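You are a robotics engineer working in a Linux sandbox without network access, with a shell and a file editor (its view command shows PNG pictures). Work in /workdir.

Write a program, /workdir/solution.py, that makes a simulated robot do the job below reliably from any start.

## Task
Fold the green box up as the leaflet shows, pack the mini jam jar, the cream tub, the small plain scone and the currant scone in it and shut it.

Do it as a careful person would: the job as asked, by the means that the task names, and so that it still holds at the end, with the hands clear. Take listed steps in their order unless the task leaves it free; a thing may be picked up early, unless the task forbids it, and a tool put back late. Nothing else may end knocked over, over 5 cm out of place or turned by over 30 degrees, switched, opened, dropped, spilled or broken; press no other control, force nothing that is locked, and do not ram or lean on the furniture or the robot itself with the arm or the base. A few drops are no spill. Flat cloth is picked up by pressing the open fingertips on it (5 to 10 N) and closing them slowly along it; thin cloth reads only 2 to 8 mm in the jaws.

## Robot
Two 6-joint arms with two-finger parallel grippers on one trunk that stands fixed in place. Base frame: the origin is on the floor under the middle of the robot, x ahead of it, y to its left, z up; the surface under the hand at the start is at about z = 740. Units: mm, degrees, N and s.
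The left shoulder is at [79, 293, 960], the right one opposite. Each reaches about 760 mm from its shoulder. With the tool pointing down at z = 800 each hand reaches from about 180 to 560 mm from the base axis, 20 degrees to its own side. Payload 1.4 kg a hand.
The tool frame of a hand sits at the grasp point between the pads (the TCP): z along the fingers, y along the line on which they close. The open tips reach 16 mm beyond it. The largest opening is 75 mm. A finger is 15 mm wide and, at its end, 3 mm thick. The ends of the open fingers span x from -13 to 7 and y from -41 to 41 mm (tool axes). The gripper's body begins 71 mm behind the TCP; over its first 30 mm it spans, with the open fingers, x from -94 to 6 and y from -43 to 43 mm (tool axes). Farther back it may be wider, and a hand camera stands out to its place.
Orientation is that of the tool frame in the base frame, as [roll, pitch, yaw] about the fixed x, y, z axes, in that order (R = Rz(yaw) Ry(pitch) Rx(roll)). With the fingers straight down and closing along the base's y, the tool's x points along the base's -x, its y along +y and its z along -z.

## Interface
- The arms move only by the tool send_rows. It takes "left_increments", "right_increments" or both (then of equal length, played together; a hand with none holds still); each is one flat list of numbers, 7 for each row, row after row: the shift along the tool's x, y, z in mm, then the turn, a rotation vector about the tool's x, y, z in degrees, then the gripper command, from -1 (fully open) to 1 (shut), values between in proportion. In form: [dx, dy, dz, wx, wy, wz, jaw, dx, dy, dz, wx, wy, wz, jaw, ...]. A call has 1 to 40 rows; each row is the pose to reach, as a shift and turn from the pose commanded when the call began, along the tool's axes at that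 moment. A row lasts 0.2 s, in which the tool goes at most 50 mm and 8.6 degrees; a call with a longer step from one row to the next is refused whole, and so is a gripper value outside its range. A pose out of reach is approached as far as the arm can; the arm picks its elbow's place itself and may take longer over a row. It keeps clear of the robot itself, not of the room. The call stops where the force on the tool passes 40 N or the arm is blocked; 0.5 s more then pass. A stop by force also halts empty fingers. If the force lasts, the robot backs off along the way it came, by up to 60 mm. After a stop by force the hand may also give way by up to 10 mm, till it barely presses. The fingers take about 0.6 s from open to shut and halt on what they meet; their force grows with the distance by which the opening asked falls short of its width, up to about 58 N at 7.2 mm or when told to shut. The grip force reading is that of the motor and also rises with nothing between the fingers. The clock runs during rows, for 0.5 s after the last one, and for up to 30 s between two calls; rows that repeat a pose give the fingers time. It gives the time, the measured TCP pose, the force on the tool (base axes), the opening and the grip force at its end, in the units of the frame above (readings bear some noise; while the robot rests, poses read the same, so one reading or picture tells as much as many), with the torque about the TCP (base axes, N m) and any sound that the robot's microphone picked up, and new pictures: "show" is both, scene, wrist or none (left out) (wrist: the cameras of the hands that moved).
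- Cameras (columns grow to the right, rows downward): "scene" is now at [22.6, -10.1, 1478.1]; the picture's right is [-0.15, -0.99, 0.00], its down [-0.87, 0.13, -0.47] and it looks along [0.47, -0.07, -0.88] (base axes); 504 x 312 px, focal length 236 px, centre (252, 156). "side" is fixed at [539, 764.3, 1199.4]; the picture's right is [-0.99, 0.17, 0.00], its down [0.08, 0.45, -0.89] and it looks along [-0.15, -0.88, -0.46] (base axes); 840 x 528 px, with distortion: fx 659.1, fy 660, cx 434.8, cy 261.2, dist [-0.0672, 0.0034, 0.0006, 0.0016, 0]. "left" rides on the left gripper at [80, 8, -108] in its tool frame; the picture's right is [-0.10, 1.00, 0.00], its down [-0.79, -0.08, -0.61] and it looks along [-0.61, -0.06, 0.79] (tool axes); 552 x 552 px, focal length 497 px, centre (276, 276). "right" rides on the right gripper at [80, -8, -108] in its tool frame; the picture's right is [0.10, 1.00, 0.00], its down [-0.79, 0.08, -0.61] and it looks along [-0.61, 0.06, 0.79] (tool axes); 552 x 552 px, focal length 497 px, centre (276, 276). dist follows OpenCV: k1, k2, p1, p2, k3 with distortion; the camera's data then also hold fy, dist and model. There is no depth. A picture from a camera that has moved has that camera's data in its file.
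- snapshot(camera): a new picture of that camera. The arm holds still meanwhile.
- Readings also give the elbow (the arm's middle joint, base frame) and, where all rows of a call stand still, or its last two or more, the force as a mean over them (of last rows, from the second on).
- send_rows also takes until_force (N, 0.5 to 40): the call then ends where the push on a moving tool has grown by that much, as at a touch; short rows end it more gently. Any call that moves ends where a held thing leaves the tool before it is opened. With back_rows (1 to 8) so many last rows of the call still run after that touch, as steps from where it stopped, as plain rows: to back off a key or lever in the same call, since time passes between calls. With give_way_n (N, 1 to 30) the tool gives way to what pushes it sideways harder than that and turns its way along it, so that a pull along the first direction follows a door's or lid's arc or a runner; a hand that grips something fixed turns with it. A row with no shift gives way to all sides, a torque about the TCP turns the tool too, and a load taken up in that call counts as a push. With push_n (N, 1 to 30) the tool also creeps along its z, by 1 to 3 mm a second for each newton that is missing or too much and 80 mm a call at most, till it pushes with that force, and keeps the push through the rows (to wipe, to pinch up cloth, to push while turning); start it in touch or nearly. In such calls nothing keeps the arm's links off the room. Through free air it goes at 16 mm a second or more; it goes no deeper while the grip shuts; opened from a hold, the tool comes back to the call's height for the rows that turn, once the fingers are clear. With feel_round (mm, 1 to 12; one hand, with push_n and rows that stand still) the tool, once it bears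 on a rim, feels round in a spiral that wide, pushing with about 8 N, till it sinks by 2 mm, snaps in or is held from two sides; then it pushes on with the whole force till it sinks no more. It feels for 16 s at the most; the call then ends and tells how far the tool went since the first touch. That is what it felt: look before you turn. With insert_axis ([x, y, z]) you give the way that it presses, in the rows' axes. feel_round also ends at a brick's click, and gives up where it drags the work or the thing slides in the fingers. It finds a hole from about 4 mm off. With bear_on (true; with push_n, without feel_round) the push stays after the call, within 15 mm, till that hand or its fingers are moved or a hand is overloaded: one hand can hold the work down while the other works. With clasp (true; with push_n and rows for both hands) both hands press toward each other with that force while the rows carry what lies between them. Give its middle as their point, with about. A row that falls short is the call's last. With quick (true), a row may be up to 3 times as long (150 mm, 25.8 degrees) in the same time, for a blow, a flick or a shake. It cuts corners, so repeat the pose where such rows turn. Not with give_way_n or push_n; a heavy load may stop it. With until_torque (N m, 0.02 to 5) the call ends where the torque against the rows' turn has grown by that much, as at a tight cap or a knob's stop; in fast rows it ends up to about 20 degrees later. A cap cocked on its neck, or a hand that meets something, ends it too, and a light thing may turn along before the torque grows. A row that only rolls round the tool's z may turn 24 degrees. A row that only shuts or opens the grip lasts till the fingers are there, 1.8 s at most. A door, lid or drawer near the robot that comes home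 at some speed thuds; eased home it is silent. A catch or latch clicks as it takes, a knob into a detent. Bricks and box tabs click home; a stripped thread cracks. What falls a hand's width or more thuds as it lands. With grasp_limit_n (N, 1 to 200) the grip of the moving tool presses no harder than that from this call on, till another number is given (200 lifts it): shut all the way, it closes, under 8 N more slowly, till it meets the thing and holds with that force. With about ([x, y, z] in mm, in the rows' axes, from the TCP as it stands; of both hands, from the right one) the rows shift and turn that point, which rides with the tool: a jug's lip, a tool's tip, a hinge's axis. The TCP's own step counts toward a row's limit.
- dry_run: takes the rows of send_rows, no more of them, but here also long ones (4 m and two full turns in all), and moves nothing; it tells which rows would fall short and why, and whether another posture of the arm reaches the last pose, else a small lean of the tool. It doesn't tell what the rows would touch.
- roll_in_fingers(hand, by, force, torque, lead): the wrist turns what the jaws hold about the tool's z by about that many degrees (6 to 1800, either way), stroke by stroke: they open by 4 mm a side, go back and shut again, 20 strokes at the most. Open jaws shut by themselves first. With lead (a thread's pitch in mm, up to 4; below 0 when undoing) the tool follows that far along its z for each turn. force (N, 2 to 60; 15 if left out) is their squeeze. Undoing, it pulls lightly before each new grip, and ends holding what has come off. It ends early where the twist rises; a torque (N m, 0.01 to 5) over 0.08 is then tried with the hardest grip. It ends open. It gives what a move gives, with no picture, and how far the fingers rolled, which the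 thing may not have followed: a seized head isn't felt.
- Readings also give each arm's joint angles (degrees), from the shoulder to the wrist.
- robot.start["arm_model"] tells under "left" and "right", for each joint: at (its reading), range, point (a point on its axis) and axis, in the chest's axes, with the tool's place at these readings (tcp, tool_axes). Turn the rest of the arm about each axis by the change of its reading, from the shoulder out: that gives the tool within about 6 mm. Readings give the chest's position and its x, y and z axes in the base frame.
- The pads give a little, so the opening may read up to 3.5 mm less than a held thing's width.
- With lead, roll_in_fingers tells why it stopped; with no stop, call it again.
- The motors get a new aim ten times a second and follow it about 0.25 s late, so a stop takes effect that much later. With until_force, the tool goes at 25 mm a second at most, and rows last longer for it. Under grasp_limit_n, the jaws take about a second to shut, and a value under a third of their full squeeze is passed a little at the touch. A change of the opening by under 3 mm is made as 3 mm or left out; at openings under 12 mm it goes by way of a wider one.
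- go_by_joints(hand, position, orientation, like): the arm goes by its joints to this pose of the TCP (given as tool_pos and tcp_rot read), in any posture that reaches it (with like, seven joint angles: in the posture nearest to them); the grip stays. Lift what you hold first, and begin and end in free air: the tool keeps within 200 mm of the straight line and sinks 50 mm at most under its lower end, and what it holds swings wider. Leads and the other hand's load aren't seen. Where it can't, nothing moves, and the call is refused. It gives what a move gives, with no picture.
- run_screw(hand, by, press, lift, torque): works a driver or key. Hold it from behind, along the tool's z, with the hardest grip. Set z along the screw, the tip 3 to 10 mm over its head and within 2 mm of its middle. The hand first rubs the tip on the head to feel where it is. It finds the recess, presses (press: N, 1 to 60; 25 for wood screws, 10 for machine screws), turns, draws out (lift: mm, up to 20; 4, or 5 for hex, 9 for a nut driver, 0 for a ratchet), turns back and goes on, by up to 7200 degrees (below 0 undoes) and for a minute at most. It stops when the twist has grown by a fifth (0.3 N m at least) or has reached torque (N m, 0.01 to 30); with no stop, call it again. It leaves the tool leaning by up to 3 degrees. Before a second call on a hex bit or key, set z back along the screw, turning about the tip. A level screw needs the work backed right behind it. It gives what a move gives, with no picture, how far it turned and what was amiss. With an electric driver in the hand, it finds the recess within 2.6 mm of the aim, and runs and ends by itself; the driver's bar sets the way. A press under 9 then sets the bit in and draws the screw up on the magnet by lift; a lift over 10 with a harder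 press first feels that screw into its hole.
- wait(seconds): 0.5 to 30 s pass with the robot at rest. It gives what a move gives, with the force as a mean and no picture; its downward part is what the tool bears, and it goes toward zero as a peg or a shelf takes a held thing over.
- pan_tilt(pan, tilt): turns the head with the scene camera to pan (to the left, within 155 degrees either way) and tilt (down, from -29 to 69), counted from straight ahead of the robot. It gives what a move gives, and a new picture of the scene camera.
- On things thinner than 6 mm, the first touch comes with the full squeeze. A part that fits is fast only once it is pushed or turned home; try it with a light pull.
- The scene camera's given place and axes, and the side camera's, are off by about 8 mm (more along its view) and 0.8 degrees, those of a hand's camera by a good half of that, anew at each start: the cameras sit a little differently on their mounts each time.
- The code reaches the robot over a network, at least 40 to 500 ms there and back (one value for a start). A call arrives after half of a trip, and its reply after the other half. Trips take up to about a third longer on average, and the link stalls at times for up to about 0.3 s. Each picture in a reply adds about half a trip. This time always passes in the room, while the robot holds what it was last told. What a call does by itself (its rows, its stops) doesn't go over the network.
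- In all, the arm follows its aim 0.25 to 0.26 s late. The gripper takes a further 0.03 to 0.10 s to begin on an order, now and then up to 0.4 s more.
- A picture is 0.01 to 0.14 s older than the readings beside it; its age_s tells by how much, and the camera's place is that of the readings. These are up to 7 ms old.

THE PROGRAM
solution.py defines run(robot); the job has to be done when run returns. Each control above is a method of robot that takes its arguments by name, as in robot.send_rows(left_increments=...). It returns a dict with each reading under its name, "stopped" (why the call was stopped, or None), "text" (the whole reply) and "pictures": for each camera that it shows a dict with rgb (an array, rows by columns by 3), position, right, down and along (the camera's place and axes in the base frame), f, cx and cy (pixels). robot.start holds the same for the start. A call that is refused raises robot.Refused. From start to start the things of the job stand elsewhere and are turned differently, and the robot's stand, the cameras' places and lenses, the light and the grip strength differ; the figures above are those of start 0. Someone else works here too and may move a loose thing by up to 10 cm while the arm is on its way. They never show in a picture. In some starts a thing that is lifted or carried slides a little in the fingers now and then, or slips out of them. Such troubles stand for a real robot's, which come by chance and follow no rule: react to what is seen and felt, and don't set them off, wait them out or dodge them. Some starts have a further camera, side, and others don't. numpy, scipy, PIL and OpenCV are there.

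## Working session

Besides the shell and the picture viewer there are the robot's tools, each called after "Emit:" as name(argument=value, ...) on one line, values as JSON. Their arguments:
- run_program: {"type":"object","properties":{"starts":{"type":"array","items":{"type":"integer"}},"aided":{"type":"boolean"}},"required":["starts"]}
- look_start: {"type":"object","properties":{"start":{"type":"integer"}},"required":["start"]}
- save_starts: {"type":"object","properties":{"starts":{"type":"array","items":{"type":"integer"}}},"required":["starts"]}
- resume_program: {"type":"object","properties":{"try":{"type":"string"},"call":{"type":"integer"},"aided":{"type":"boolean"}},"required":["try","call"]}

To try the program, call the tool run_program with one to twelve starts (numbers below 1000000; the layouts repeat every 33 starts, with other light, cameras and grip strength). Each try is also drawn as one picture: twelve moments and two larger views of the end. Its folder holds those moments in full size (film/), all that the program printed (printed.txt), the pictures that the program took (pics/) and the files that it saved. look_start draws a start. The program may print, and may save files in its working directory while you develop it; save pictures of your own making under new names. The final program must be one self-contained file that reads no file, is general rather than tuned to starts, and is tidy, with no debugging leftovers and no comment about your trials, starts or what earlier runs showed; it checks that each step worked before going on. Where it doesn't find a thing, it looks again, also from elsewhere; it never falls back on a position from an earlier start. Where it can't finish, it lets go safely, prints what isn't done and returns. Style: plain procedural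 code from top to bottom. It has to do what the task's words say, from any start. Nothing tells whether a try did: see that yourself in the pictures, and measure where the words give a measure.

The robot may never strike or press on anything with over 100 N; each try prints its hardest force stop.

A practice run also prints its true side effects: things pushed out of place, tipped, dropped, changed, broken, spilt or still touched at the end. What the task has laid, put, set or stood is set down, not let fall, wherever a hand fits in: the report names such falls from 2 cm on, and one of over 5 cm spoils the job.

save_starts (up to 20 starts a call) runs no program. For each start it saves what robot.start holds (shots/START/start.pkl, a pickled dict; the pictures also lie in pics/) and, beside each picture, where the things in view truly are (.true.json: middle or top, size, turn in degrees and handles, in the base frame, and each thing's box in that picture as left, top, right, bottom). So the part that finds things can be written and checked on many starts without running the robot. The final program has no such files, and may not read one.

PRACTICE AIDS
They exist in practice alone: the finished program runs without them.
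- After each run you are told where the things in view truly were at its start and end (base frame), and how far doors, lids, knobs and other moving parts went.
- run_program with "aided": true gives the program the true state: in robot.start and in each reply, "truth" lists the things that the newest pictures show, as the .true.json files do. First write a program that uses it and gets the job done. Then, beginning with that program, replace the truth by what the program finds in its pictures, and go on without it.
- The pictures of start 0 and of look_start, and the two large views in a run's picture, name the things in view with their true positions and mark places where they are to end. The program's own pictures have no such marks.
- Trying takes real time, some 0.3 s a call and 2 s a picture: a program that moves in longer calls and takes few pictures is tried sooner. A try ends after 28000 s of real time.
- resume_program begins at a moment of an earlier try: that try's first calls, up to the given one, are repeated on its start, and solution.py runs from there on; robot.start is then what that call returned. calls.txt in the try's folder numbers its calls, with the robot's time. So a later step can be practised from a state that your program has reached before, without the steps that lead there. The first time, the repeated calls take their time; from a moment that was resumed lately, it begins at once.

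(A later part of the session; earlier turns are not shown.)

```bash
cd /workdir && cat src/f_carry.py
```

```text
# ---------------------------------------------------------------- going about and looking

HEAD_TILT, HEAD_PANS = 58, (0, 18, -18)


def eased(hand, p):
    """The pose, leant toward the hand's shoulder as far as its reach asks."""
    way = S.arm[hand].links[0][:2] - p[:2]
    for extra in range(0, 60, 5):
        leant = p.copy()
        leant[4:6] += extra * way / np.linalg.norm(way)
        if reaches(hand, leant, margin=6):
            return leant
    return p


def route(hand, p, height):
    """Poses that lead up to a height, across, and down to a pose."""
    start, end = (changed(q, z=max(q[2], height)) for q in (here(hand), p))
    count = int(np.linalg.norm(end[:3] - start[:3]) / 80) + 2
    return [eased(hand, q) for q in np.linspace(start, end, count)] + [p]


def travel(hand, p, height=175):
    """Go to a pose by way of a height, and once more, higher up, if something is in the way."""
    for extra in (0, 60):
        went = move(hand, *route(hand, p, height + extra), step=40, spin=7, again=False)
        if went or np.linalg.norm(tip(hand) - p[:3]) < 20:
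            return
    raise Failed(f"the {hand} hand's way is barred")


def rest_pose(hand):
    return pose(SIDE[hand] * 415, 280, 280, 0, (0, -30), 75)


def rest(*hands):
    """Take hands out of the head camera's view of the table."""
    hands = [hand for hand in hands or HANDS if np.linalg.norm((here(hand) - rest_pose(hand))[:3]) > 30]
    if hands:
        move_both({hand: route(hand, rest_pose(hand), 175) for hand in hands}, step=40, spin=7, again=False)
    for hand in hands:
        if S.arm[hand].unsure:
            travel(hand, rest_pose(hand))
            jump(hand, rest_pose(hand))


def viewpoint(hand, target, height, yaw, lean=(0, 0), sight=(-78, 0, 124)):
    """A pose, with the fingertips at a height, from which a hand's camera sees a point."""
    way, best = S.arm[hand].links[0][:2] - target[:2], None
    for extra in range(0, 55, 5):
        p = pose(*target, yaw, lean + extra * way / np.linalg.norm(way), 75)
        axes = tool_pose(p)[1]
        ray = axes @ sight
        eye = target + ray * (height - target[2] + (axes @ (78, 0, -124))[2]) / ray[2]
        p[:3] = eye + axes @ (-78, 0, 124)
        joints, margin = joints_for(hand, p)
        if ray[2] < -30 and margin > 7:
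            best = p
            if joints[2] > 50:
                break
    return best


def head_shot(pan):
    """A picture by the head camera, which is turned aside for it if a pan is given."""
    if pan:
        call("pan_tilt", pan=pan, tilt=HEAD_TILT)
    shot = take("scene")
    if pan:
        call("pan_tilt", pan=0, tilt=HEAD_TILT)
    return shot


def look_from(hand, point, height, yaw, lean):
    """Correct the estimate by a hand's look at a point of the blank. The yaw is for the right hand.
    Returns whether the picture fitted."""
    s = SIDE[hand]
    p = viewpoint(hand, on_box(pose(*point))[:3], height, s * yaw, np.multiply(lean, (s, 1)))
    if p is None:
        return False
    travel(hand, p, max(130, height))
    shot = take(hand)
    if not S.arm[hand].mounted:
        fit_fingertips(shot)
    return fit_box(shot)


def locate_blank():
    """Find the flat blank with the head camera."""
    rest()
    for pan in HEAD_PANS:
        shot = head_shot(pan)
        score, box = find_blank(shot)
        if score > 0.5:
            expect(BOX, box, [8, 8, 2], afresh=True)
            fit_box(shot)
            S.x[BOX.stop - 1] = wrap(S.x[BOX][2])
            compare()  #DEV
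            return shot
    raise Failed("the flat box is not to be seen")


def calibrate():
    """Learn the arms' errors from pictures of the flat blank in several postures."""
    views = ((0, 20, 150, 0, (0, 0)), (60, -25, 110, 70, (0, 0)), (110, 15, 100, 0, (20, -10)),
             (0, -35, 90, 100, (0, -15)), (80, 105, 100, -30, (10, -25)))
    for hand, s in SIDE.items():
        for _ in range(3):
            locate_blank()
            seen = [look_from(hand, (*turned((s * x, y), -S.x[BOX][2]) + (0, 45), 0), height, yaw, lean)
                    for x, y, height, yaw, lean in views]
            compare()  #DEV
            if sum(seen) > 1:
                break
        else:
            raise Failed(f"the {hand} hand's camera does not find the box")


# ---------------------------------------------------------------- picking and placing

TIPS_UP, STRAY = 12, 130
# For each kind of thing, the opening that the jaws go for and the force that they may use. They pass
# a small force by some newtons, and a scone dents at 7, so its grip is kept light by the opening.
GRIPS = {"jar": (0, 20), "tub": (0, 10), "scone": (41, 3)}


def square(middle, half, cell):
    steps = np.arange(-half, half + cell, cell)
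    return middle + np.stack(np.meshgrid(steps, steps), -1)


def spot_all(shot, places, names):
    """Note where the named things stand. One that was seen before is looked for only so far from there as
    it may have been moved. Returns the names of those that did not show plainly."""
    missing = list(names)
    for kind in {THINGS[name] for name in names}:
        alike = [name for name in THINGS if THINGS[name] == kind]
        for p in spot_things(shot, kind, places, 0.44, [S.things[name] for name in alike if name in S.things]):
            away = {name: np.linalg.norm(S.things[name] - p) if name in S.things else STRAY for name in alike}
            near = [name for name in alike if name in missing and away[name] <= STRAY]
            if near and all(away[name] > 35 for name in alike if name not in missing):
                name = min(near, key=away.get)
                S.things[name] = p
                missing.remove(name)
    log("spotted", {n: S.things[n].round() for n in names if n not in missing}, missing)  #DEV
    return missing


def search(spots, missing):
    """Look down on one spot after another with a hand's camera, from high above everything, till the
    missing things have shown. Returns the names of those that have not."""
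    for spot in spots:
        hand = "left" if spot[0] < 0 else "right"
        out = spot - S.arm[hand].links[0][:2]
        p = viewpoint(hand, np.r_[spot, 30], 265, np.degrees(np.arctan2(-out[0], out[1])), sight=(-45, 0, 124))
        if missing and p is not None and crowding(hand, p, None) < 1:
            rest(OTHER[hand])
            travel(hand, p, 280)
            missing = spot_all(take(hand), square(spot, 240, 3), missing)
    return missing


def find_things(names):
    """Find things with the head camera. The hands' cameras look for those that do not show: where they
    last were, where the head sees something like them, and then all over the table."""
    rest()
    shot = take("scene")
    missing = spot_all(shot, TABLE, names)
    missing = search([S.things[name] for name in missing if name in S.things], missing)
    if missing:
        S.things = {name: place for name, place in S.things.items() if name not in missing}
        hints = [p for name in missing for p in spot_things(shot, THINGS[name], TABLE, 0.15)
                 if all(np.linalg.norm(p - q) > 35 for q in S.things.values())]
        missing = search(hints + [np.array([x, y]) for x in (-520, -320, -110, 110, 320, 480)
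                                  for y in (280, 440, 600)], missing)
    if missing:
        raise Failed(f"the {missing[0]} is not to be seen")
    rest()


def spot_closely(hand, name):
    """Where a thing stands by a hand's camera, if that is near where it is thought to be."""
    found = spot_things(take(hand), THINGS[name], square(S.things[name], 135, 1.5), 0.3, shyness=0.3)
    others = [S.things[other] for other in S.things if other != name]
    found = [p for p in found if abs(p - S.things[name]).max() < 60
             and all(np.linalg.norm(p - q) > 25 for q in others)]
    log("close", name, [p - S.things[name] for p in found], found)  #DEV
    return found[0] if found else None


def still_there(hand, name):
    """Whether a hand's camera sees a thing just where it was."""
    places = square(S.things[name], 105, 1.5)
    fit, away = thing_scores(take(hand), THINGS[name], places)[0], np.linalg.norm(places - S.things[name], axis=2)
    log("there", name, round(fit[away < 5].max(), 2), round(fit[away < 30].max(), 2))  #DEV
    return fit[away < 5].max() > 0.66 * max(fit[away < 30].max(), 0.45)


def grasp_pose(place, yaw, lean, gap=75, z=TIPS_UP):
    """Jaws round an upright thing, the hand leaning toward its camera, which stays off the table."""
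    ahead = turned((0, np.interp(lean, (0, 21, 47, 51), (-4.6, 0, 5.8, 1))), yaw)
    return pose(*place + ahead, z + 2.2 * max(lean - 47, 0), yaw, turned((0, -lean), yaw), gap)


def crowding(hand, p, name):
    """By how many mm a hand in a pose comes too near to anything but the named thing."""
    joints, margin = joints_for(hand, p)
    if margin < 5 or not reaches(hand, changed(p, (0, 0, 50))):
        return np.inf
    spheres = body_spheres(hand, joints, p[6])
    centres, radii = spheres[:-7, :3], spheres[:-7, 3]
    if platform_room(spheres) < 12 or (spheres[:, 0] + spheres[:, 3]).max() > S.table_end - 15:
        return np.inf
    gaps = [np.hypot(np.maximum(room(S.air_room, centres), 0), np.maximum(centres[:, 2] - 145, 0)) - 12]
    gaps += [np.hypot(np.maximum(np.linalg.norm(centres[:, :2] - place, axis=1) - 26, 0),
                      np.maximum(centres[:, 2] - 42, 0)) - 6
             for other, place in S.things.items() if other != name]
    if crease("back") > 45:
        local = np.c_[turned(spheres[:, :2] - S.x[BOX][:2], -S.x[BOX][2]), spheres[:, 2]]
        for middle, half in (((0, 0, 0), (110, 65, 70)), ((0, 65, 0), (150, 8, 250))):
            gaps.append(np.linalg.norm(np.maximum(abs(local - middle) - half, 0), axis=1) - 8)
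    return sum(max((spheres[:len(gap), 3] - gap).max(), 0) for gap in gaps)


def best_grasp(name, place, hands, leans, tried=()):
    """Cost, hand, yaw and lean of the best way to hold a thing at a place. Yaws tried in vain cost more."""
    options = []
    for hand in hands:
        out = place - S.arm[hand].links[0][:2]
        for twist in (0, 20, -20, 45, -45, 70, -70, 90, -90):
            yaw = np.degrees(np.arctan2(-out[0], out[1])) + twist
            cost = abs(twist) / 20 + np.linalg.norm(out) / 200 + 2 * sum(abs(yaw - other) < 30 for other in tried)
            options += [(cost + crowding(hand, grasp_pose(place, yaw, lean), name) + abs(lean - 22) / 15
                         + 4 * max(lean - 47, 0), hand, yaw, lean) for lean in leans]
    return min(options)


def set_jaws(hand, gap, **options):
    move(hand, *[changed(here(hand), gap=gap)] * 6, **options)


def holds(hand):
    """Whether a thing is in the jaws. Half-shut ones that feel next to nothing shut gently to find out."""
    if here(hand)[6] > 0 and S.reply[hand + "_grasp_force"] < 1.2:
        log("feel", S.reply[hand + "_finger_gap"], S.reply[hand + "_grasp_force"])  #DEV
        set_jaws(hand, 0, grasp_limit_n=2)
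    return 22 < S.reply[hand + "_finger_gap"] < 66


def bring(hand, *poses, step=22):
    """Take the held thing through poses. Returns whether it is still in the jaws."""
    for _ in range(2):
        if not holds(hand) or move(hand, *[changed(p, gap=here(hand)[6]) for p in poses],
                                   step=step, spin=5, again=False):
            break
        poses = S.to_go[hand]
    kept = holds(hand)
    if S.held and not kept:
        S.things[S.held[1]], S.held = tip(hand)[:2], None
    return kept


def grip(hand, name, p):
    """Go down round a thing and lift it. Returns whether it came along."""
    move(hand, p, step=12)
    if tip(hand)[2] < p[2] + 8:
        gap, force = GRIPS[THINGS[name]]
        set_jaws(hand, gap, grasp_limit_n=force)
        state(hand, f"closed {name} {S.reply[hand + '_grasp_force']}")  #DEV
        if holds(hand) and S.reply[hand + "_finger_gap"] > 33 and bring(hand, changed(p, z=58), step=12):
            S.held = hand, name, p
            return True
    set_jaws(hand, 75, grasp_limit_n=200)
    return False


def pick(name, hands, leans):
    """Take a thing up, looking for it anew if it has gone. Returns the hand and its lean, or None
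    if these hands and leans do not get at it."""
    tried = []
    for attempt in range(8):
        cost, hand, yaw, lean = best_grasp(name, S.things[name], hands, leans, tried)
        log("grasp", name, round(cost, 1), hand, round(yaw), lean)  #DEV
        if np.isinf(cost):
            return None
        rest(OTHER[hand])
        view = viewpoint(hand, np.r_[S.things[name], 30], 150, yaw, sight=(-45, 0, 124))
        travel(hand, grasp_pose(S.things[name], yaw, lean, z=62) if view is None else view)
        place = spot_closely(hand, name)
        if place is not None:
            S.things[name], p = place, grasp_pose(place, yaw, lean)
            if crowding(hand, p, name) > cost + 5:
                continue
            travel(hand, changed(p, z=58), 100)
            if (attempt > 3 or still_there(hand, name)) and grip(hand, name, p):
                return hand, lean
        tried.append(yaw)
        find_things([name])
    raise Failed(f"the {name} could not be picked up")


def carry(hand, name, p):
    """Carry the held thing to above a pose, no higher than need be."""
    for height in (66, 100, 160):
        poses = route(hand, changed(p, z=height), height)
        if all(crowding(hand, changed(q, gap=50), name) < 8 for q in poses[1:-2]):
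            break
    return bring(hand, *poses)


def set_down(hand, name, *poses):
    """Lower the held thing through poses and open the jaws. Returns whether it came along."""
    bring(hand, *poses[:-1], changed(poses[-1], 12 * Z), step=12)
    arrived = bring(hand, changed(poses[-1], -Z), step=4)
    state(hand, f"put {name} {S.reply[hand + '_grasp_force']}")  #DEV
    set_jaws(hand, 2 * KINDS[THINGS[name]][0] + 10, grasp_limit_n=200)
    S.held = None
    move(hand, eased(hand, changed(here(hand), z=max(here(hand)[2], 60))), step=20)
    return arrived


# ---------------------------------------------------------------- making room

OUTLINE = EDGE_POINT[EDGE_CUT][::3, :2]
# Where leaning grippers come low while they fold: half width, and from and to in y.
WORK_ZONES = ((395, -100, 110), (330, -175, 215), (200, -260, 500))
# For each stage of the folding: whether the lid still lies low, the box's best and least distance
# from the robot, the turns that it may have, and the discs about it (x, y, radius) that have to be free.
STAGES = {
    "sides": (False, 388, 378, [0],
              ((-315, 20, 90), (315, 20, 90), (175, 140, 15), (147, 110, 10), (87, 155, 10), (0, 165, 10))),
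    "left ears": (True, 388, 388, [0], ((-270, 110, 45),)),
    "first ear": (True, 400, 320, [0, -10, -20], ((200, 145, 20), (250, 155, 20), (320, 135, 15))),
    "front wall": (True, 400, 395, [0], ()),
}


def blank_crowding(box, margin):
    """How badly the flat blank fits at a place."""
    points = turned(OUTLINE, box[2]) + box[:2]
    return (np.sum(np.maximum(margin - room(S.air_room, points), 0) ** 2)
            + np.sum(np.maximum(PLATFORM_Y - points[:, 1], 0) ** 2))


def choose_sites():
    """A place for each stage of the folding. They differ only as far as a cramped table asks."""
    S.sites, last = {}, 0
    for stage, (lid_low, best, nearest, turns, discs) in STAGES.items():
        def cost(site):
            lack = [max(radius - room(S.air_room, site[:2] + turned(spot, site[2])), 0) for *spot, radius in discs]
            return (lid_low * blank_crowding(site, 28) + 8 * np.sum(np.square(lack))
                    + 0.1 * (site[0] - last) ** 2 + 0.5 * (site[1] - best) ** 2 + 60 * abs(site[2]))

        S.sites[stage] = min((np.array([x, y, yaw], float) for x in range(-240, 101, 5)
                              for y in range(best, nearest - 1, -5) for yaw in turns), key=cost)
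        last = S.sites[stage][0]


def next_stage(box, site):
    """Where to drag the blank next on its way to a site."""
    def rubbing(step, margin):
        return sum(blank_crowding(box + step * share, margin) for share in (0.5, 1, (1, 1, 0.5), (0.6, 0.6, 1)))

    way = np.r_[site[:2] - box[:2], wrap(site[2] - box[2])]
    stages = max(np.linalg.norm(way[:2]) / 60, abs(way[2]) / 16)
    if stages < 0.35 or stages < 1 and rubbing(way, 15) < 30:
        return box + way
    way /= max(np.ceil(stages), 2)
    shifts = [np.array([x, y, 0]) for x in range(-48, 49, 12) for y in range(-48, 49, 12)]
    return box + way + min(shifts, key=lambda shift: shift @ shift + rubbing(way + shift, 32))


def in_the_way(site, margin):
    """The cells of the table's map that the blank crosses on its way to a site or that the folding needs."""
    box, cells = S.x[BOX], on_blank(TABLE, S.x[BOX], margin + 30)
    for _ in range(14):
        box = next_stage(box, site)
        cells |= on_blank(TABLE, box, margin + 35)
    for stage, (lid_low, *_) in STAGES.items():
        x, y = turned(TABLE - S.sites[stage][:2], -S.sites[stage][2]).transpose(2, 0, 1)
        for half, near, far in WORK_ZONES[lid_low:]:
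            cells |= (abs(x) < half + margin) & (y > near - margin) & (y < far + margin)
    return cells


def parking_place(name, tolls, hand, lean):
    """Cost, place and pose of the best place to which a hand with this lean can bring a thing."""
    places = TABLE[::3, ::3].reshape(-1, 2)
    costs = np.linalg.norm(places - S.things[name], axis=1) / 20 + tolls[::3, ::3].ravel()
    costs += 5 * np.maximum(50 - room(S.floor_room, places), 0) + np.maximum(100 - room(S.air_room, places), 0)
    span = np.linalg.norm(places - S.arm[hand].links[0][:2], axis=1)
    costs += np.maximum(span - 455 - 4.5 * lean, 0) + np.maximum(span - 540, 0) / 10
    costs += np.maximum(340 - places[:, 1], 0) + 2 * np.maximum(abs(places[:, 0]) - 550, 0)
    for other in S.things.keys() - {name}:
        costs += 3 * np.maximum(110 - np.linalg.norm(places - S.things[other], axis=1), 0)
    best = np.inf, None, None
    for k in np.argsort(costs)[:240:6]:
        if costs[k] < best[0] - 4:
            cost, _, yaw, _ = best_grasp(name, places[k], [hand], [lean])
            if cost + costs[k] < best[0]:
                best = cost + costs[k], places[k], grasp_pose(places[k], yaw, lean)
    return best


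def park(name, tolls):
    """Move a thing to a better place. The tolls tell how bad each cell of the table's map is."""
    for _ in range(5):
        grasps = [best_grasp(name, S.things[name], [hand], [lean])
                  for hand in HANDS for lean in (5, 14, 22, 32, 42, 47, 51)]
        plans = [(cost, hand, lean, *parking_place(name, tolls, hand, lean))
                 for cost, hand, _, lean in grasps if cost < min(grasps)[0] + 12]
        _, hand, lean, cost, place, p = min(plans, key=lambda plan: plan[0] + plan[3], default=[None] * 6)
        if place is None:
            raise Failed(f"the {name} cannot be moved out of the way")
        if pick(name, [hand], [lean]):
            log("park", name, place, np.round(cost), lean)  #DEV
            carry(hand, name, p)
            if set_down(hand, name, p):
                S.things[name] = place
                return
            find_things([name])
    raise Failed(f"the {name} could not be moved")


def clear_site(site):
    """Move the things that are in the way of the folding. If there is no room on a thing's own side,
    it goes to the middle, and from there with the other hand."""
    for _ in range(10):
        find_things(THINGS)
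        needed = in_the_way(site, 0)
        names = [name for name in THINGS if room(1.0 * needed, S.things[name]) > 0.5]
        if not names:
            return
        name = min(names, key=lambda n: best_grasp(n, S.things[n], HANDS, (22, 42))[0])
        middle = (abs(TABLE[..., 0]) < 20) & (abs(S.things[name][0]) > 80)
        park(name, np.where(middle, 20, 1000 * in_the_way(site, 18)))
    raise Failed("there is no room to fold the box")


def stroke(hand, a, b):
    """Poses at either end of a pressing fingertip's way between two points, or None where it has no room."""
    s = SIDE[hand]
    for yaw, out, ahead in ((0, 25, 0), (0, 20, -25), (90, 0, -25), (90, 0, 15)):
        ends = [eased(hand, pose(*q, 3, s * yaw, (s * out, ahead))) for q in (a, b)]
        if all(q[1] > S.table_front + 25 and crowding(hand, q, None) < 12
               and platform_room(hand_spheres(hand, changed(q, (0, -25, -35)))) > 10 for q in ends):
            return ends
    return None


def drag(goal):
    """Slide the blank with a pressing fingertip of each hand. It follows them only in part, and turns
    with them only if they are far apart."""
    box = S.x[BOX].copy()
    first, last = box - 0.2 * (goal - box), box + (goal - box) * (1.05, 1.05, 1.4)
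    ways = [[turned(spot, q[2]) + q[:2] for q in (first, last)]
            for spot in ((-165, 0), (165, 0), (0, 195), (0, -65), (-60, 70), (60, 70))]
    pairs = [(left, right) for left in ways for right in ways if min(right[k][0] - left[k][0] for k in (0, 1)) > 60]
    for left, right in sorted(pairs, key=lambda pair: -np.linalg.norm(pair[0][0] - pair[1][0])):
        pair = {"left": stroke("left", *left), "right": stroke("right", *right)}
        if all(pair.values()) and all(hands_apart(a, b) > 15 for a, b in zip(*pair.values())):
            break
    else:
        raise Failed("the hands do not reach the flat box")
    log("pair", [q[0][:6].round() for q in pair.values()])  #DEV
    move_both({hand: route(hand, changed(a, z=12), 120) for hand, (a, b) in pair.items()}, step=35, spin=7)
    move_both({hand: [a, changed(a, push=-7 * Z)] for hand, (a, b) in pair.items()}, step=8)
    pull = {hand: 3.5 * (b - a)[:3] / max(np.linalg.norm((b - a)[:3]), 10) - 7 * Z for hand, (a, b) in pair.items()}
    count = int(max(np.linalg.norm((b - a)[:3]) for a, b in pair.values()) / 9) + 2
    move_both({hand: [changed(q, push=pull[hand]) for q in np.linspace(a, b, count)] + [changed(b, push=-7 * Z)]
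               for hand, (a, b) in pair.items()}, step=12)
    move_both({hand: [b, changed(b, z=40)] for hand, (a, b) in pair.items()}, step=15)
    log("dragged", box, "->", goal)  #DEV


def bring_blank(site):
    """Drag the blank to the site, with its lid away from the robot."""
    for attempt in range(22):
        locate_blank()
        slack = 1 + attempt // 8
        if np.linalg.norm(S.x[BOX][:2] - site[:2]) < 9 * slack and abs(S.x[BOX][2] - site[2]) < 3 * slack:
            return
        clear_site(site)
        drag(next_stage(S.x[BOX], site))
    raise Failed("the flat box could not be slid into place")


def get_ready():
    """Look round, learn the arms' errors, and lay the blank out with room about it."""
    for hand in HANDS:
        jump(hand, rest_pose(hand))
    call("pan_tilt", pan=0, tilt=HEAD_TILT)
    calibrate()
    shot = locate_blank()
    spot_all(shot, TABLE, THINGS)
    map_room(shot)
    find_things(THINGS)
    map_room(shot)
    choose_sites()
    site = S.sites["first ear"]
    log("site", S.sites)  #DEV
    save("cal")  #DEV
    bring_blank(site)
    calibrate()
    bring_blank(site)
    clear_site(site)
```

```bash
cd /workdir && cat src/h_shut.py src/e_find.py
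```

```text
# ---------------------------------------------------------------- packing

# The places in the box, back row first, and the leans with which a hand gets down to each row.
BACK_LEANS, FRONT_LEANS = (44, 47), (19, 24, 28)
SLOTS_IN_BOX = (((-42, 24), BACK_LEANS), ((18, 24), BACK_LEANS), ((44, -22), FRONT_LEANS), ((-16, -22), FRONT_LEANS))


def pack_next(slot, leans):
    """Put the handiest of the things that are still out at a place in the box. Returns its name."""
    waiting = [name for name in THINGS if name not in S.packed]
    find_things(waiting)
    costs = {name: [best_grasp(name, S.things[name], HANDS, row)[0] for row in (leans, FRONT_LEANS)] for name in waiting}
    name = min(waiting, key=lambda n: 2 * costs[n][0] - min(costs[n][1], 15))
    held = pick(name, HANDS, leans) if costs[name][0] < 20 else None
    if held is None:
        park(name, 1000 * (np.linalg.norm(TABLE - S.x[BOX][:2], axis=2) < 250))
        return None
    hand, lean = held
    side = np.sign(to_box(tip(hand))[0])
    beside, over, p = (grasp_pose(place, 0, lean, z=z) for place, z in (
        ((side * 235, -25), 98), ((slot[0], min(slot[1], -5)), 98), (slot, TIPS_UP + CARD + 1)))
    over[4] = p[4] = -8 * np.round(slot[0] / 45)
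    beside, over, p = on_box(beside), on_box(over), on_box(p)
    carry(hand, name, beside)
    bring(hand, beside, over)
    if set_down(hand, name, changed(p, z=58), p):
        move(hand, changed(over, gap=here(hand)[6]), changed(beside, z=140), step=25)
    return name


def filled(slot):
    """Whether the head camera sees something other than green card at a place in the box."""
    rest()
    shot = glance()
    points = [on_box(pose(slot[0] + x, slot[1] + y, 33))[:3] for x in range(-12, 13, 4) for y in range(-8, 13, 4)]
    log("filled", np.mean(sample(shot.green, project(shot, np.array(points))) < 0.11))  #DEV
    return np.mean(sample(shot.green, project(shot, np.array(points))) < 0.11) > 0.5


def pack():
    rest()
    glance()
    for slot, leans in SLOTS_IN_BOX:
        for _ in range(6):
            name = pack_next(slot, leans)
            if filled(slot) and name:
                break
        else:
            raise Failed("the things could not be put in the box")
        S.things[name] = on_box(pose(*slot, 0))[:2]
        S.packed.append(name)
        save(f"packed{len(S.packed)}")  #DEV


# ---------------------------------------------------------------- wings, tuck flap and lid

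def tuck_grip(hand, lid, tuck, gap=0, force=0):
    """The jaws on the tuck flap, pushing toward the lid's crease."""
    s, angles = SIDE[hand], {"lid": lid, "tuck": tuck}
    p = astride(angles, "tuck", (s * 55, TUCK_Y + 32), 90 - s * 60, -s, gap)
    way = on_panel(angles, "lid", (s * 55, LID_Y))[0] - p[:3]
    return changed(p, push=way / np.linalg.norm(way) * force)


def hold_tuck(hand):
    for _ in range(3):
        p = tuck_grip(hand, crease("lid"), crease("tuck"), 50)
        away = -tool_pose(p)[1][:, 2]
        travel(hand, changed(p, 75 * away), 150)
        move(hand, p, step=25)
        set_jaws(hand, 0)
        state(hand, "tuck")  #DEV
        if grips_card(hand):
            move(hand, tuck_grip(hand, -1, 0, 0, 5), step=10)
            expect_crease("lid", -1, 1.5)
            expect_crease("tuck", 0, 2)
            return
        leave_tuck(hand)
        glance(("lid", -20, 30))
    raise Failed("the lid could not be gripped")


def leave_tuck(hand, gap=40):
    p = changed(here(hand), gap=gap)
    move(hand, changed(here(hand)), p, p, changed(p, -75 * tool_pose(p)[1][:, 2]), step=20)


def fold_wing(hand):
    """Get behind a wing and press it flat on the lid, so that it stays turned in."""
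    s, name = SIDE[hand], hand + " wing"

    def at(angle, force=0):
        heading, tilt = (np.interp(angle, (0, 90, 172), v) for v in ((7, -20, -68), (54, 54, 48)))
        return touch({name: angle}, name, (s * (WING_X + 43), LID_Y + 62), -5, s * 85,
                     (s * tilt * cos(heading), tilt * sin(heading)), force)

    for _ in range(3):
        start = min(crease(name), 60) - 14
        travel(hand, changed(at(start), box_shift(s * 55, -30, 10)), 140)
        move(hand, changed(at(start), box_shift(s * 35, 0, 0)), at(start), step=25)
        move(hand, *[at(a, np.interp(a - start, (0, 35, 70, 190), (0, 1, 1.8, 2.6))) for a in np.arange(start + 20, 165, 20)],
             at(172, 2.6), at(172, 2.6), step=14)
        peek("flat", "scene+" + hand)  #DEV
        move(hand, at(150, 1), at(120), at(85), changed(at(85), box_shift(s * 50, -30, 20)), step=20)
        expect_crease(name, 97, 2)
        inspect(hand, (name, 0, 110))
        if crease(name) > 88:
            return
    raise Failed(f"the {name} does not stay in")


def fold_wings():
    """One hand holds the lid up by its tuck flap while the other folds a wing. Last, bend the flap."""
    hold_tuck("right")
    fold_wing("left")
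    hold_tuck("left")
    leave_tuck("right")
    fold_wing("right")
    move("left", *[tuck_grip("left", lid, tuck, 0, 5) for lid, tuck in ((-3, 15), (-5, 45), (-6, 70), (-6, 86))], step=12)
    peek("bent", "scene+right")  #DEV
    move("left", tuck_grip("left", -4, 64, 0, 2), tuck_grip("left", -2, 46), step=12)
    leave_tuck("left", 30)
    expect_crease("lid", -2, 4)
    expect_crease("tuck", 40, 4)
    inspect("left", ("lid", -15, 20), ("tuck", 0, 70))


def press_side(hand):
    """Hold the box down by the top of a side wall."""
    s = SIDE[hand]
    p = on_box(pose(s * 99.5, -22, 68, 0, (s * 27, -5)))
    travel(hand, changed(p, z=80), 130)
    move(hand, p, changed(p, push=-8 * Z), changed(p, push=-18 * Z), step=8)


def crush_tuck(hand):
    """Push the tuck flap's edge toward the lid's crease, which bends the flap and not the lid."""
    def at(lid, tuck, force=0, short=0):
        angles = {"lid": lid, "tuck": tuck}
        edge = on_panel(angles, "tuck", (0, 307.8), -1.5)[0]
        way = on_panel(angles, "lid", (0, LID_Y))[0] - edge
        way /= np.linalg.norm(way)
        p = on_box(pose(0, 0, 0, 0, (SIDE[hand] * 22, -max(lid + tuck - 128, 0)), bear=15))
        return changed(p, edge - p[:3] - tool_pose(p)[1] @ (-21.4, 0, -15.4) - way * short, push=way * force)

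    lid, tuck = crease("lid"), crease("tuck")
    travel(hand, changed(at(lid + 5, tuck, short=15), box_shift(90, -60, -10)), 150)
    move(hand, changed(at(lid + 5, tuck, short=15), box_shift(0, -30, 0)), at(lid + 3, tuck, short=8), at(lid + 3, tuck), step=25)
    for stage in ((17, tuck + 6, 1.5), (24, max(tuck + 12, 70), 2.2), (24, 95, 2.5), (24, 117, 3.5), (24, 117, 5)):
        move(hand, at(*stage), step=10)
        peek(stage, "scene+" + hand)  #DEV
    move(hand, at(22, 100, 1), at(17, 62), at(17, 55, short=15), changed(at(17, 55, short=15), box_shift(30, -45, 0)), step=15)
    expect_crease("lid", 0, 5)
    expect_crease("tuck", 57, 3)
    inspect(hand, ("lid", -15, 30), ("tuck", 30, 80))


def cage_pose(hand, lid, tuck, effort=0, slack=0):
    """One fingertip on the tuck flap, with the push that holds both creases; the other over the lid."""
    s, angles = SIDE[hand], {"lid": lid, "tuck": tuck}
    lean = s * np.interp(lid, (0, 50), (32, 12)), -np.interp(lid, (0, 66), (8, 30))
    p = touch(angles, "tuck", (s * 35, TUCK_Y + 34), -1.5, s * 90, lean, 0, 0, -s)
    place, axes = on_panel(angles, "lid", (0, 200), -1.5)
    gap = (place - p[:3]) @ axes[:, 2] / (-s * tool_pose(p)[1][:, 1] @ axes[:, 2]) + slack
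    levers = [np.cross(axes[:, 0], p[:3] - on_panel(angles, name, (0, y))[0])
              for name, y in (("lid", LID_Y), ("tuck", TUCK_Y))]
    moments = 56 + 0.8 * lid - 45 * sin(lid), 1.9 * min(20 + tuck - crease("tuck"), 28 + 0.4 * tuck)
    return changed(p, gap=np.clip(gap, 0, 75), push=effort * np.linalg.pinv(levers) @ moments)


def lid_pose(hand, angle, lean, force=0, gap=75):
    """The fingertip that is farther from the robot on the lid."""
    s = SIDE[hand]
    return touch({"lid": angle}, "lid", (s * 35, LID_Y + 82), -1.5, s * 90, (s * 12, -lean), force, gap, s)


def enter_tuck(hand):
    """Steer the tuck flap in behind the front wall, and take the lid over with the other finger.
    Returns whether the hand got so far."""
    s, lid, tuck = SIDE[hand], crease("lid"), crease("tuck")
    p = changed(cage_pose(hand, lid, tuck), gap=55)
    travel(hand, changed(p, box_shift(s * 60, -110, 0), z=238), 238)
    move(hand, changed(p, z=238), p, step=15)
    tucks = np.interp(range(15), (-1, 1, 4, 9, 12, 14), (tuck, 80, 100, 111, 111, 106))
    if not steer(hand, [cage_pose(hand, angle, tucks[k], 1, max(12 - 3 * k, 0))
                        for k, angle in enumerate(np.linspace(max(lid, 0), 72, 16)[1:])]):
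        p = changed(here(hand), tip(hand) - here(hand)[:3], gap=75)
        move(hand, p, p, changed(p, box_shift(s * 30, -20, 0), z=238), step=10)
        return False
    save("entered")  #DEV
    p = here(hand)
    p[:3], p[7] = p[:3] + tool_pose(p)[1][:, 1] * p[7] * p[6], -p[7]
    S.arm[hand].goal = p
    move(hand, lid_pose(hand, 73, 10, 2, p[6] + 4), step=5)
    state(hand, "over"); peek("", "scene+" + hand)  #DEV
    expect_crease("lid", 77, 3)
    return True


def press_lid(hand):
    for angle, force in ((crease("lid"), 2), (85, 3), (90, 4), (90, 9)):
        move(hand, lid_pose(hand, angle, 8, force), step=5)
        state(hand, angle); peek("", "scene+" + hand)  #DEV
    let_go(hand, 75, (SIDE[hand] * 40, -20, 100))


def lift_lid(hand):
    """Raise the lid again with a finger under the tuck flap's edge."""
    def at(lid, below=0, force=0):
        edge, axes = on_panel({"lid": lid}, "tuck", (SIDE[hand] * 30, 307.8))
        p = on_box(pose(0, 0, 0, SIDE[hand] * 90, (SIDE[hand] * 12, -42)))
        way = on_panel({"lid": lid}, "lid", (0, 0))[1][:, 2]
        return changed(p, edge - p[:3] + 20 * tool_pose(p)[1][:, 2] - (7 + below) * Z, push=-way * force)

    lid = crease("lid")
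    travel(hand, changed(at(lid, 12), box_shift(40, -32, 0)), 170)
    move(hand, at(lid, 12), step=15)
    move(hand, *[at(a, 0, 1) for a in np.linspace(lid, -14, 7)], step=12)
    peek("lifted", "scene+" + hand)  #DEV
    move(hand, at(5), at(15, 10), changed(at(15, 10), box_shift(40, -50, 0)), step=15)
    expect_crease("lid", 2, 5)
    inspect(hand, ("lid", -15, 60), ("tuck", 30, 90))


def close_lid():
    """The left hand holds the box while the right one shuts it."""
    for _ in range(5):
        press_side("left")
        if crease("lid") > 64:
            travel("right", lid_pose("right", crease("lid") - 12, 8), 170)
            press_lid("right")
        else:
            if crease("lid") > 15:
                lift_lid("right")
            if crease("tuck") < 52:
                crush_tuck("right")
            save("tuck")  #DEV
            if enter_tuck("right"):
                press_lid("right")
        if lid_is_shut():
            return
    raise Failed("the lid does not stay shut")


def lid_is_shut():
    let_go("left", 0, (-20, 0, 90))
    rest("left")
    expect_crease("lid", 90, 2)
    expect_crease("tuck", 66, 2)
    inspect("right", ("lid", 9, 92), ("tuck", 36, 110))
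    return crease("lid") > 86


def shut():
    fold_wings()
    save("wings")  #DEV
    close_lid()
    rest()


# ---------------------------------------------------------------- the job

def withdraw(hand):
    """Put back what a hand carries, let go and get clear."""
    if S.held and S.held[0] == hand:
        _, name, p = S.held
        carry(hand, name, p)
        set_down(hand, name, p)
    p = changed(here(hand), gap=max(here(hand)[6], 35))
    move(hand, changed(here(hand)), p, p, p, eased(hand, changed(p, z=max(p[2], 170))), step=20, grasp_limit_n=200)
    rest(hand)


def run(robot):
    set_up(robot)
    steps = {"laid out": get_ready, "folded": fold_box, "packed": pack, "shut": shut}
    try:
        for name, step in list(steps.items()):
            step()
            del steps[name]
            save(name.replace(" ", "_"))  #DEV
    except (Failed, robot.Refused) as trouble:
        print(f"Not done: the box is not {', '.join(steps)}. Reason: {trouble}.")
        note_failure()  #DEV
        for hand in HANDS:
            try:
                withdraw(hand)
            except (Failed, robot.Refused):
                print(f"The {hand} hand could not get clear.")
# ---------------------------------------------------------------- seeing the table

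# For each kind of thing: its radius and the band of heights in which it has its colour.
KINDS = {"jar": (21.5, 30, 42), "tub": (26, 30, 35), "scone": (24.5, 20, 34)}
THINGS = {"jar": "jar", "tub": "tub", "first scone": "scone", "second scone": "scone"}
CELL = 4.0
TABLE = np.stack(np.meshgrid(np.arange(-700, 700, CELL), np.arange(100, 900, CELL)), -1)


def disc(radius, cell, smear=np.zeros(2)):
    """A round kernel, drawn out by the smear to either side."""
    count = int((radius + np.linalg.norm(smear)) / cell) + 1
    offsets = np.stack(np.meshgrid(*[np.arange(-count, count + 1) * cell] * 2), -1)
    nearest = np.clip(offsets @ smear / (smear @ smear + 1e-9), -1, 1)[..., None] * smear
    return np.clip((radius - np.linalg.norm(offsets - nearest, axis=2)) / cell + 0.5, 0, 1).astype(np.float32)


def summed(image, kernel):
    return cv2.filter2D(np.float32(image), -1, kernel, borderType=cv2.BORDER_CONSTANT)


def plan_view(shot, places, z):
    """A picture laid out at a height: its red and its yellow beyond the wood's, and what shows.
    The cameras bleach what is bright; that is undone, so that hues hold in sunlight."""
    pixels = project(shot, np.dstack([places, np.full(places.shape[:2], z)]))
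    cell = places[0, 1, 0] - places[0, 0, 0]
    colours = np.array([cv2.GaussianBlur(sample(shot.smooth[..., k], pixels, 100), (0, 0), 2 / cell)
                        for k in range(3)])
    red, green, blue = np.log(colours) - np.log(1 - 0.75 * (colours / 259) ** 2.2) / 2.2
    red, yellow = red - green, green - blue
    seen = (sample(shot.hidden, pixels, 1) == 0) & (np.linalg.norm(places - shot.eye[:2], axis=2) < 7 * shot.eye[2])
    wood = seen & (red > 0.1) & (red < 0.48) & (yellow > 0.3)
    tint = (np.median(red[wood]), np.median(yellow[wood])) if wood.sum() > 0.2 * seen.sum() else (0.3, 0.54)
    view = SimpleNamespace(red=red - tint[0], yellow=yellow - tint[1], seen=seen)
    view.wood = seen & (abs(view.red + 0.04) < 0.13) & (abs(view.yellow) < 0.16)
    view.card = seen & (sample(shot.green, pixels) > 0.13) & (view.yellow > -0.55)
    view.busy = np.hypot(*np.gradient(np.log(colours[1]), cell)) > 0.03
    view.glare = (colours[0] > 243) & (colours[2] > 170)
    return view


def thing_scores(shot, kind, places):
    """How well a thing of this kind fits at each place, and how cluttered it is there."""
    radius, low, top = KINDS[kind]
    cell, z, near = places[0, 1, 0] - places[0, 0, 0], (low + top) / 2, shot.camera != "scene"
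    view = plan_view(shot, places, z)
    green = summed(view.card, disc(7, cell)) > 0.5
    if kind == "tub":
        match = np.clip((-view.red - view.yellow - 0.92 + 0.18 * (near & ~green)) / 0.15, 0, 1) * ~view.card
    elif kind == "jar":
        match = np.clip((view.red - view.yellow - 0.22) / 0.15, 0, 1) * (view.red > -0.08)
    else:
        plain = view.wood & (view.red > -0.07)
        around = summed(view.red * plain, disc(80, cell)) / (summed(plain | view.card, disc(80, cell)) + 1)
        match = np.clip((view.red - around - 0.01) / 0.07, 0, 1) * (view.yellow > -0.14) * (view.red < 0.4)
        match, radius = np.maximum(match, view.glare), radius - 3
    clutter = np.where(view.seen, (view.busy | ~view.wood) & ~green, 0.35 * near)
    smear = near * (places.mean((0, 1)) - shot.eye[:2]) * (top - z) / (shot.eye[2] - z)

    def share(image, inner, outer, least):
        kernel, hole = disc(outer, cell, smear), disc(inner, cell, smear) * (inner > 0)
        kernel -= np.pad(hole, (len(kernel) - len(hole)) // 2)
        return summed(image, kernel) / np.maximum(summed(view.seen, kernel), least * kernel.sum())

    match = match * view.seen
    return (share(match, 0, radius, 0.7) - share(match, radius + 3, radius + 16, 0.5),
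            share(clutter, radius + 22, radius + 50, 1 if near else 0.5))


def spot_things(shot, kind, places, least, likely=(), shyness=0.8):
    """The places of things of a kind, best first. Less will do at a likely place, and in clutter it takes more."""
    (fit, clutter), found = thing_scores(shot, kind, places), []
    scores = fit - shyness * clutter
    for place in likely:
        scores += 0.2 * (np.linalg.norm(places - place, axis=2) < 18)
    while len(found) < 4 and scores.max() > least:
        away = np.linalg.norm(places - places[np.unravel_index(scores.argmax(), scores.shape)], axis=2)
        weights = np.maximum(fit - 0.85 * fit[away < 15].max(), 0) * (away < 15)
        found.append(np.tensordot(weights, places) / weights.sum())
        scores[away < 42] = 0
    return found


def find_blank(shot):
    """The place and turn at which the flat blank covers the picture's green best, and how well."""
    view = plan_view(shot, TABLE, CARD)
    green = np.where(view.card, 1.0, -1.0 * view.seen)
    steps = np.arange(-81, 82) * CELL
    square, best = np.stack(np.meshgrid(steps, steps), -1), (0, None)
    for yaw in range(-180, 180, 3):
        shape = np.float32(panel_at(turned(square, -yaw)) >= 0)
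        scores = summed(green, shape) / shape.sum()
        if scores.max() > best[0]:
            best = (scores.max(), (*TABLE[np.unravel_index(scores.argmax(), scores.shape)], yaw))
    return best


def on_blank(places, box, margin):
    """Which cells of the table's map lie within a margin of the flat blank."""
    inside = panel_at(turned(places - box[:2], -box[2])) >= 0
    return ndimage.distance_transform_edt(~inside) * CELL < margin


def map_room(shot):
    """Map how far each place is from the table's edges and from whatever else stands on it."""
    view = plan_view(shot, TABLE, 0)
    ours = on_blank(TABLE, S.x[BOX], 16)
    for place in S.things.values():
        shadow = shot.eye[:2] + (place - shot.eye[:2]) * shot.eye[2] / (shot.eye[2] - 20)
        ours |= np.linalg.norm(TABLE - shadow, axis=2) < 52
    taken = ndimage.binary_opening(~view.wood & ~ours, np.ones((2, 2)))
    taken |= view.busy & ~ours & (summed(taken & view.seen, disc(44, CELL)) > 12)
    taken = ndimage.binary_closing(np.pad(taken, 9, "edge"), disc(28, CELL) > 0.5)[9:-9, 9:-9]
    S.floor_room = ndimage.distance_transform_edt(~taken) * CELL
    front = int(np.percentile(np.argmax(~taken[:, 100:250], axis=0), 70))
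    S.table_front = TABLE[front, 0, 1]
    S.table_end = TABLE[0, -1, 0] - CELL * np.median(np.argmax(~taken[front + 8:front + 70, ::-1], axis=1))
    taken[:front + 8] = False
    hidden = ndimage.binary_dilation(~view.seen, iterations=8)
    taken = taken[tuple(ndimage.distance_transform_edt(hidden, return_indices=True)[1])]
    S.air_room = (ndimage.distance_transform_edt(~taken) - ndimage.distance_transform_edt(taken)) * CELL


def room(distances, places):
    cells = (np.asarray(places)[..., :2] - TABLE[0, 0]) / CELL
    return ndimage.map_coordinates(distances, [cells[..., 1:], cells[..., :1]], order=1, mode="nearest")[..., 0]
```

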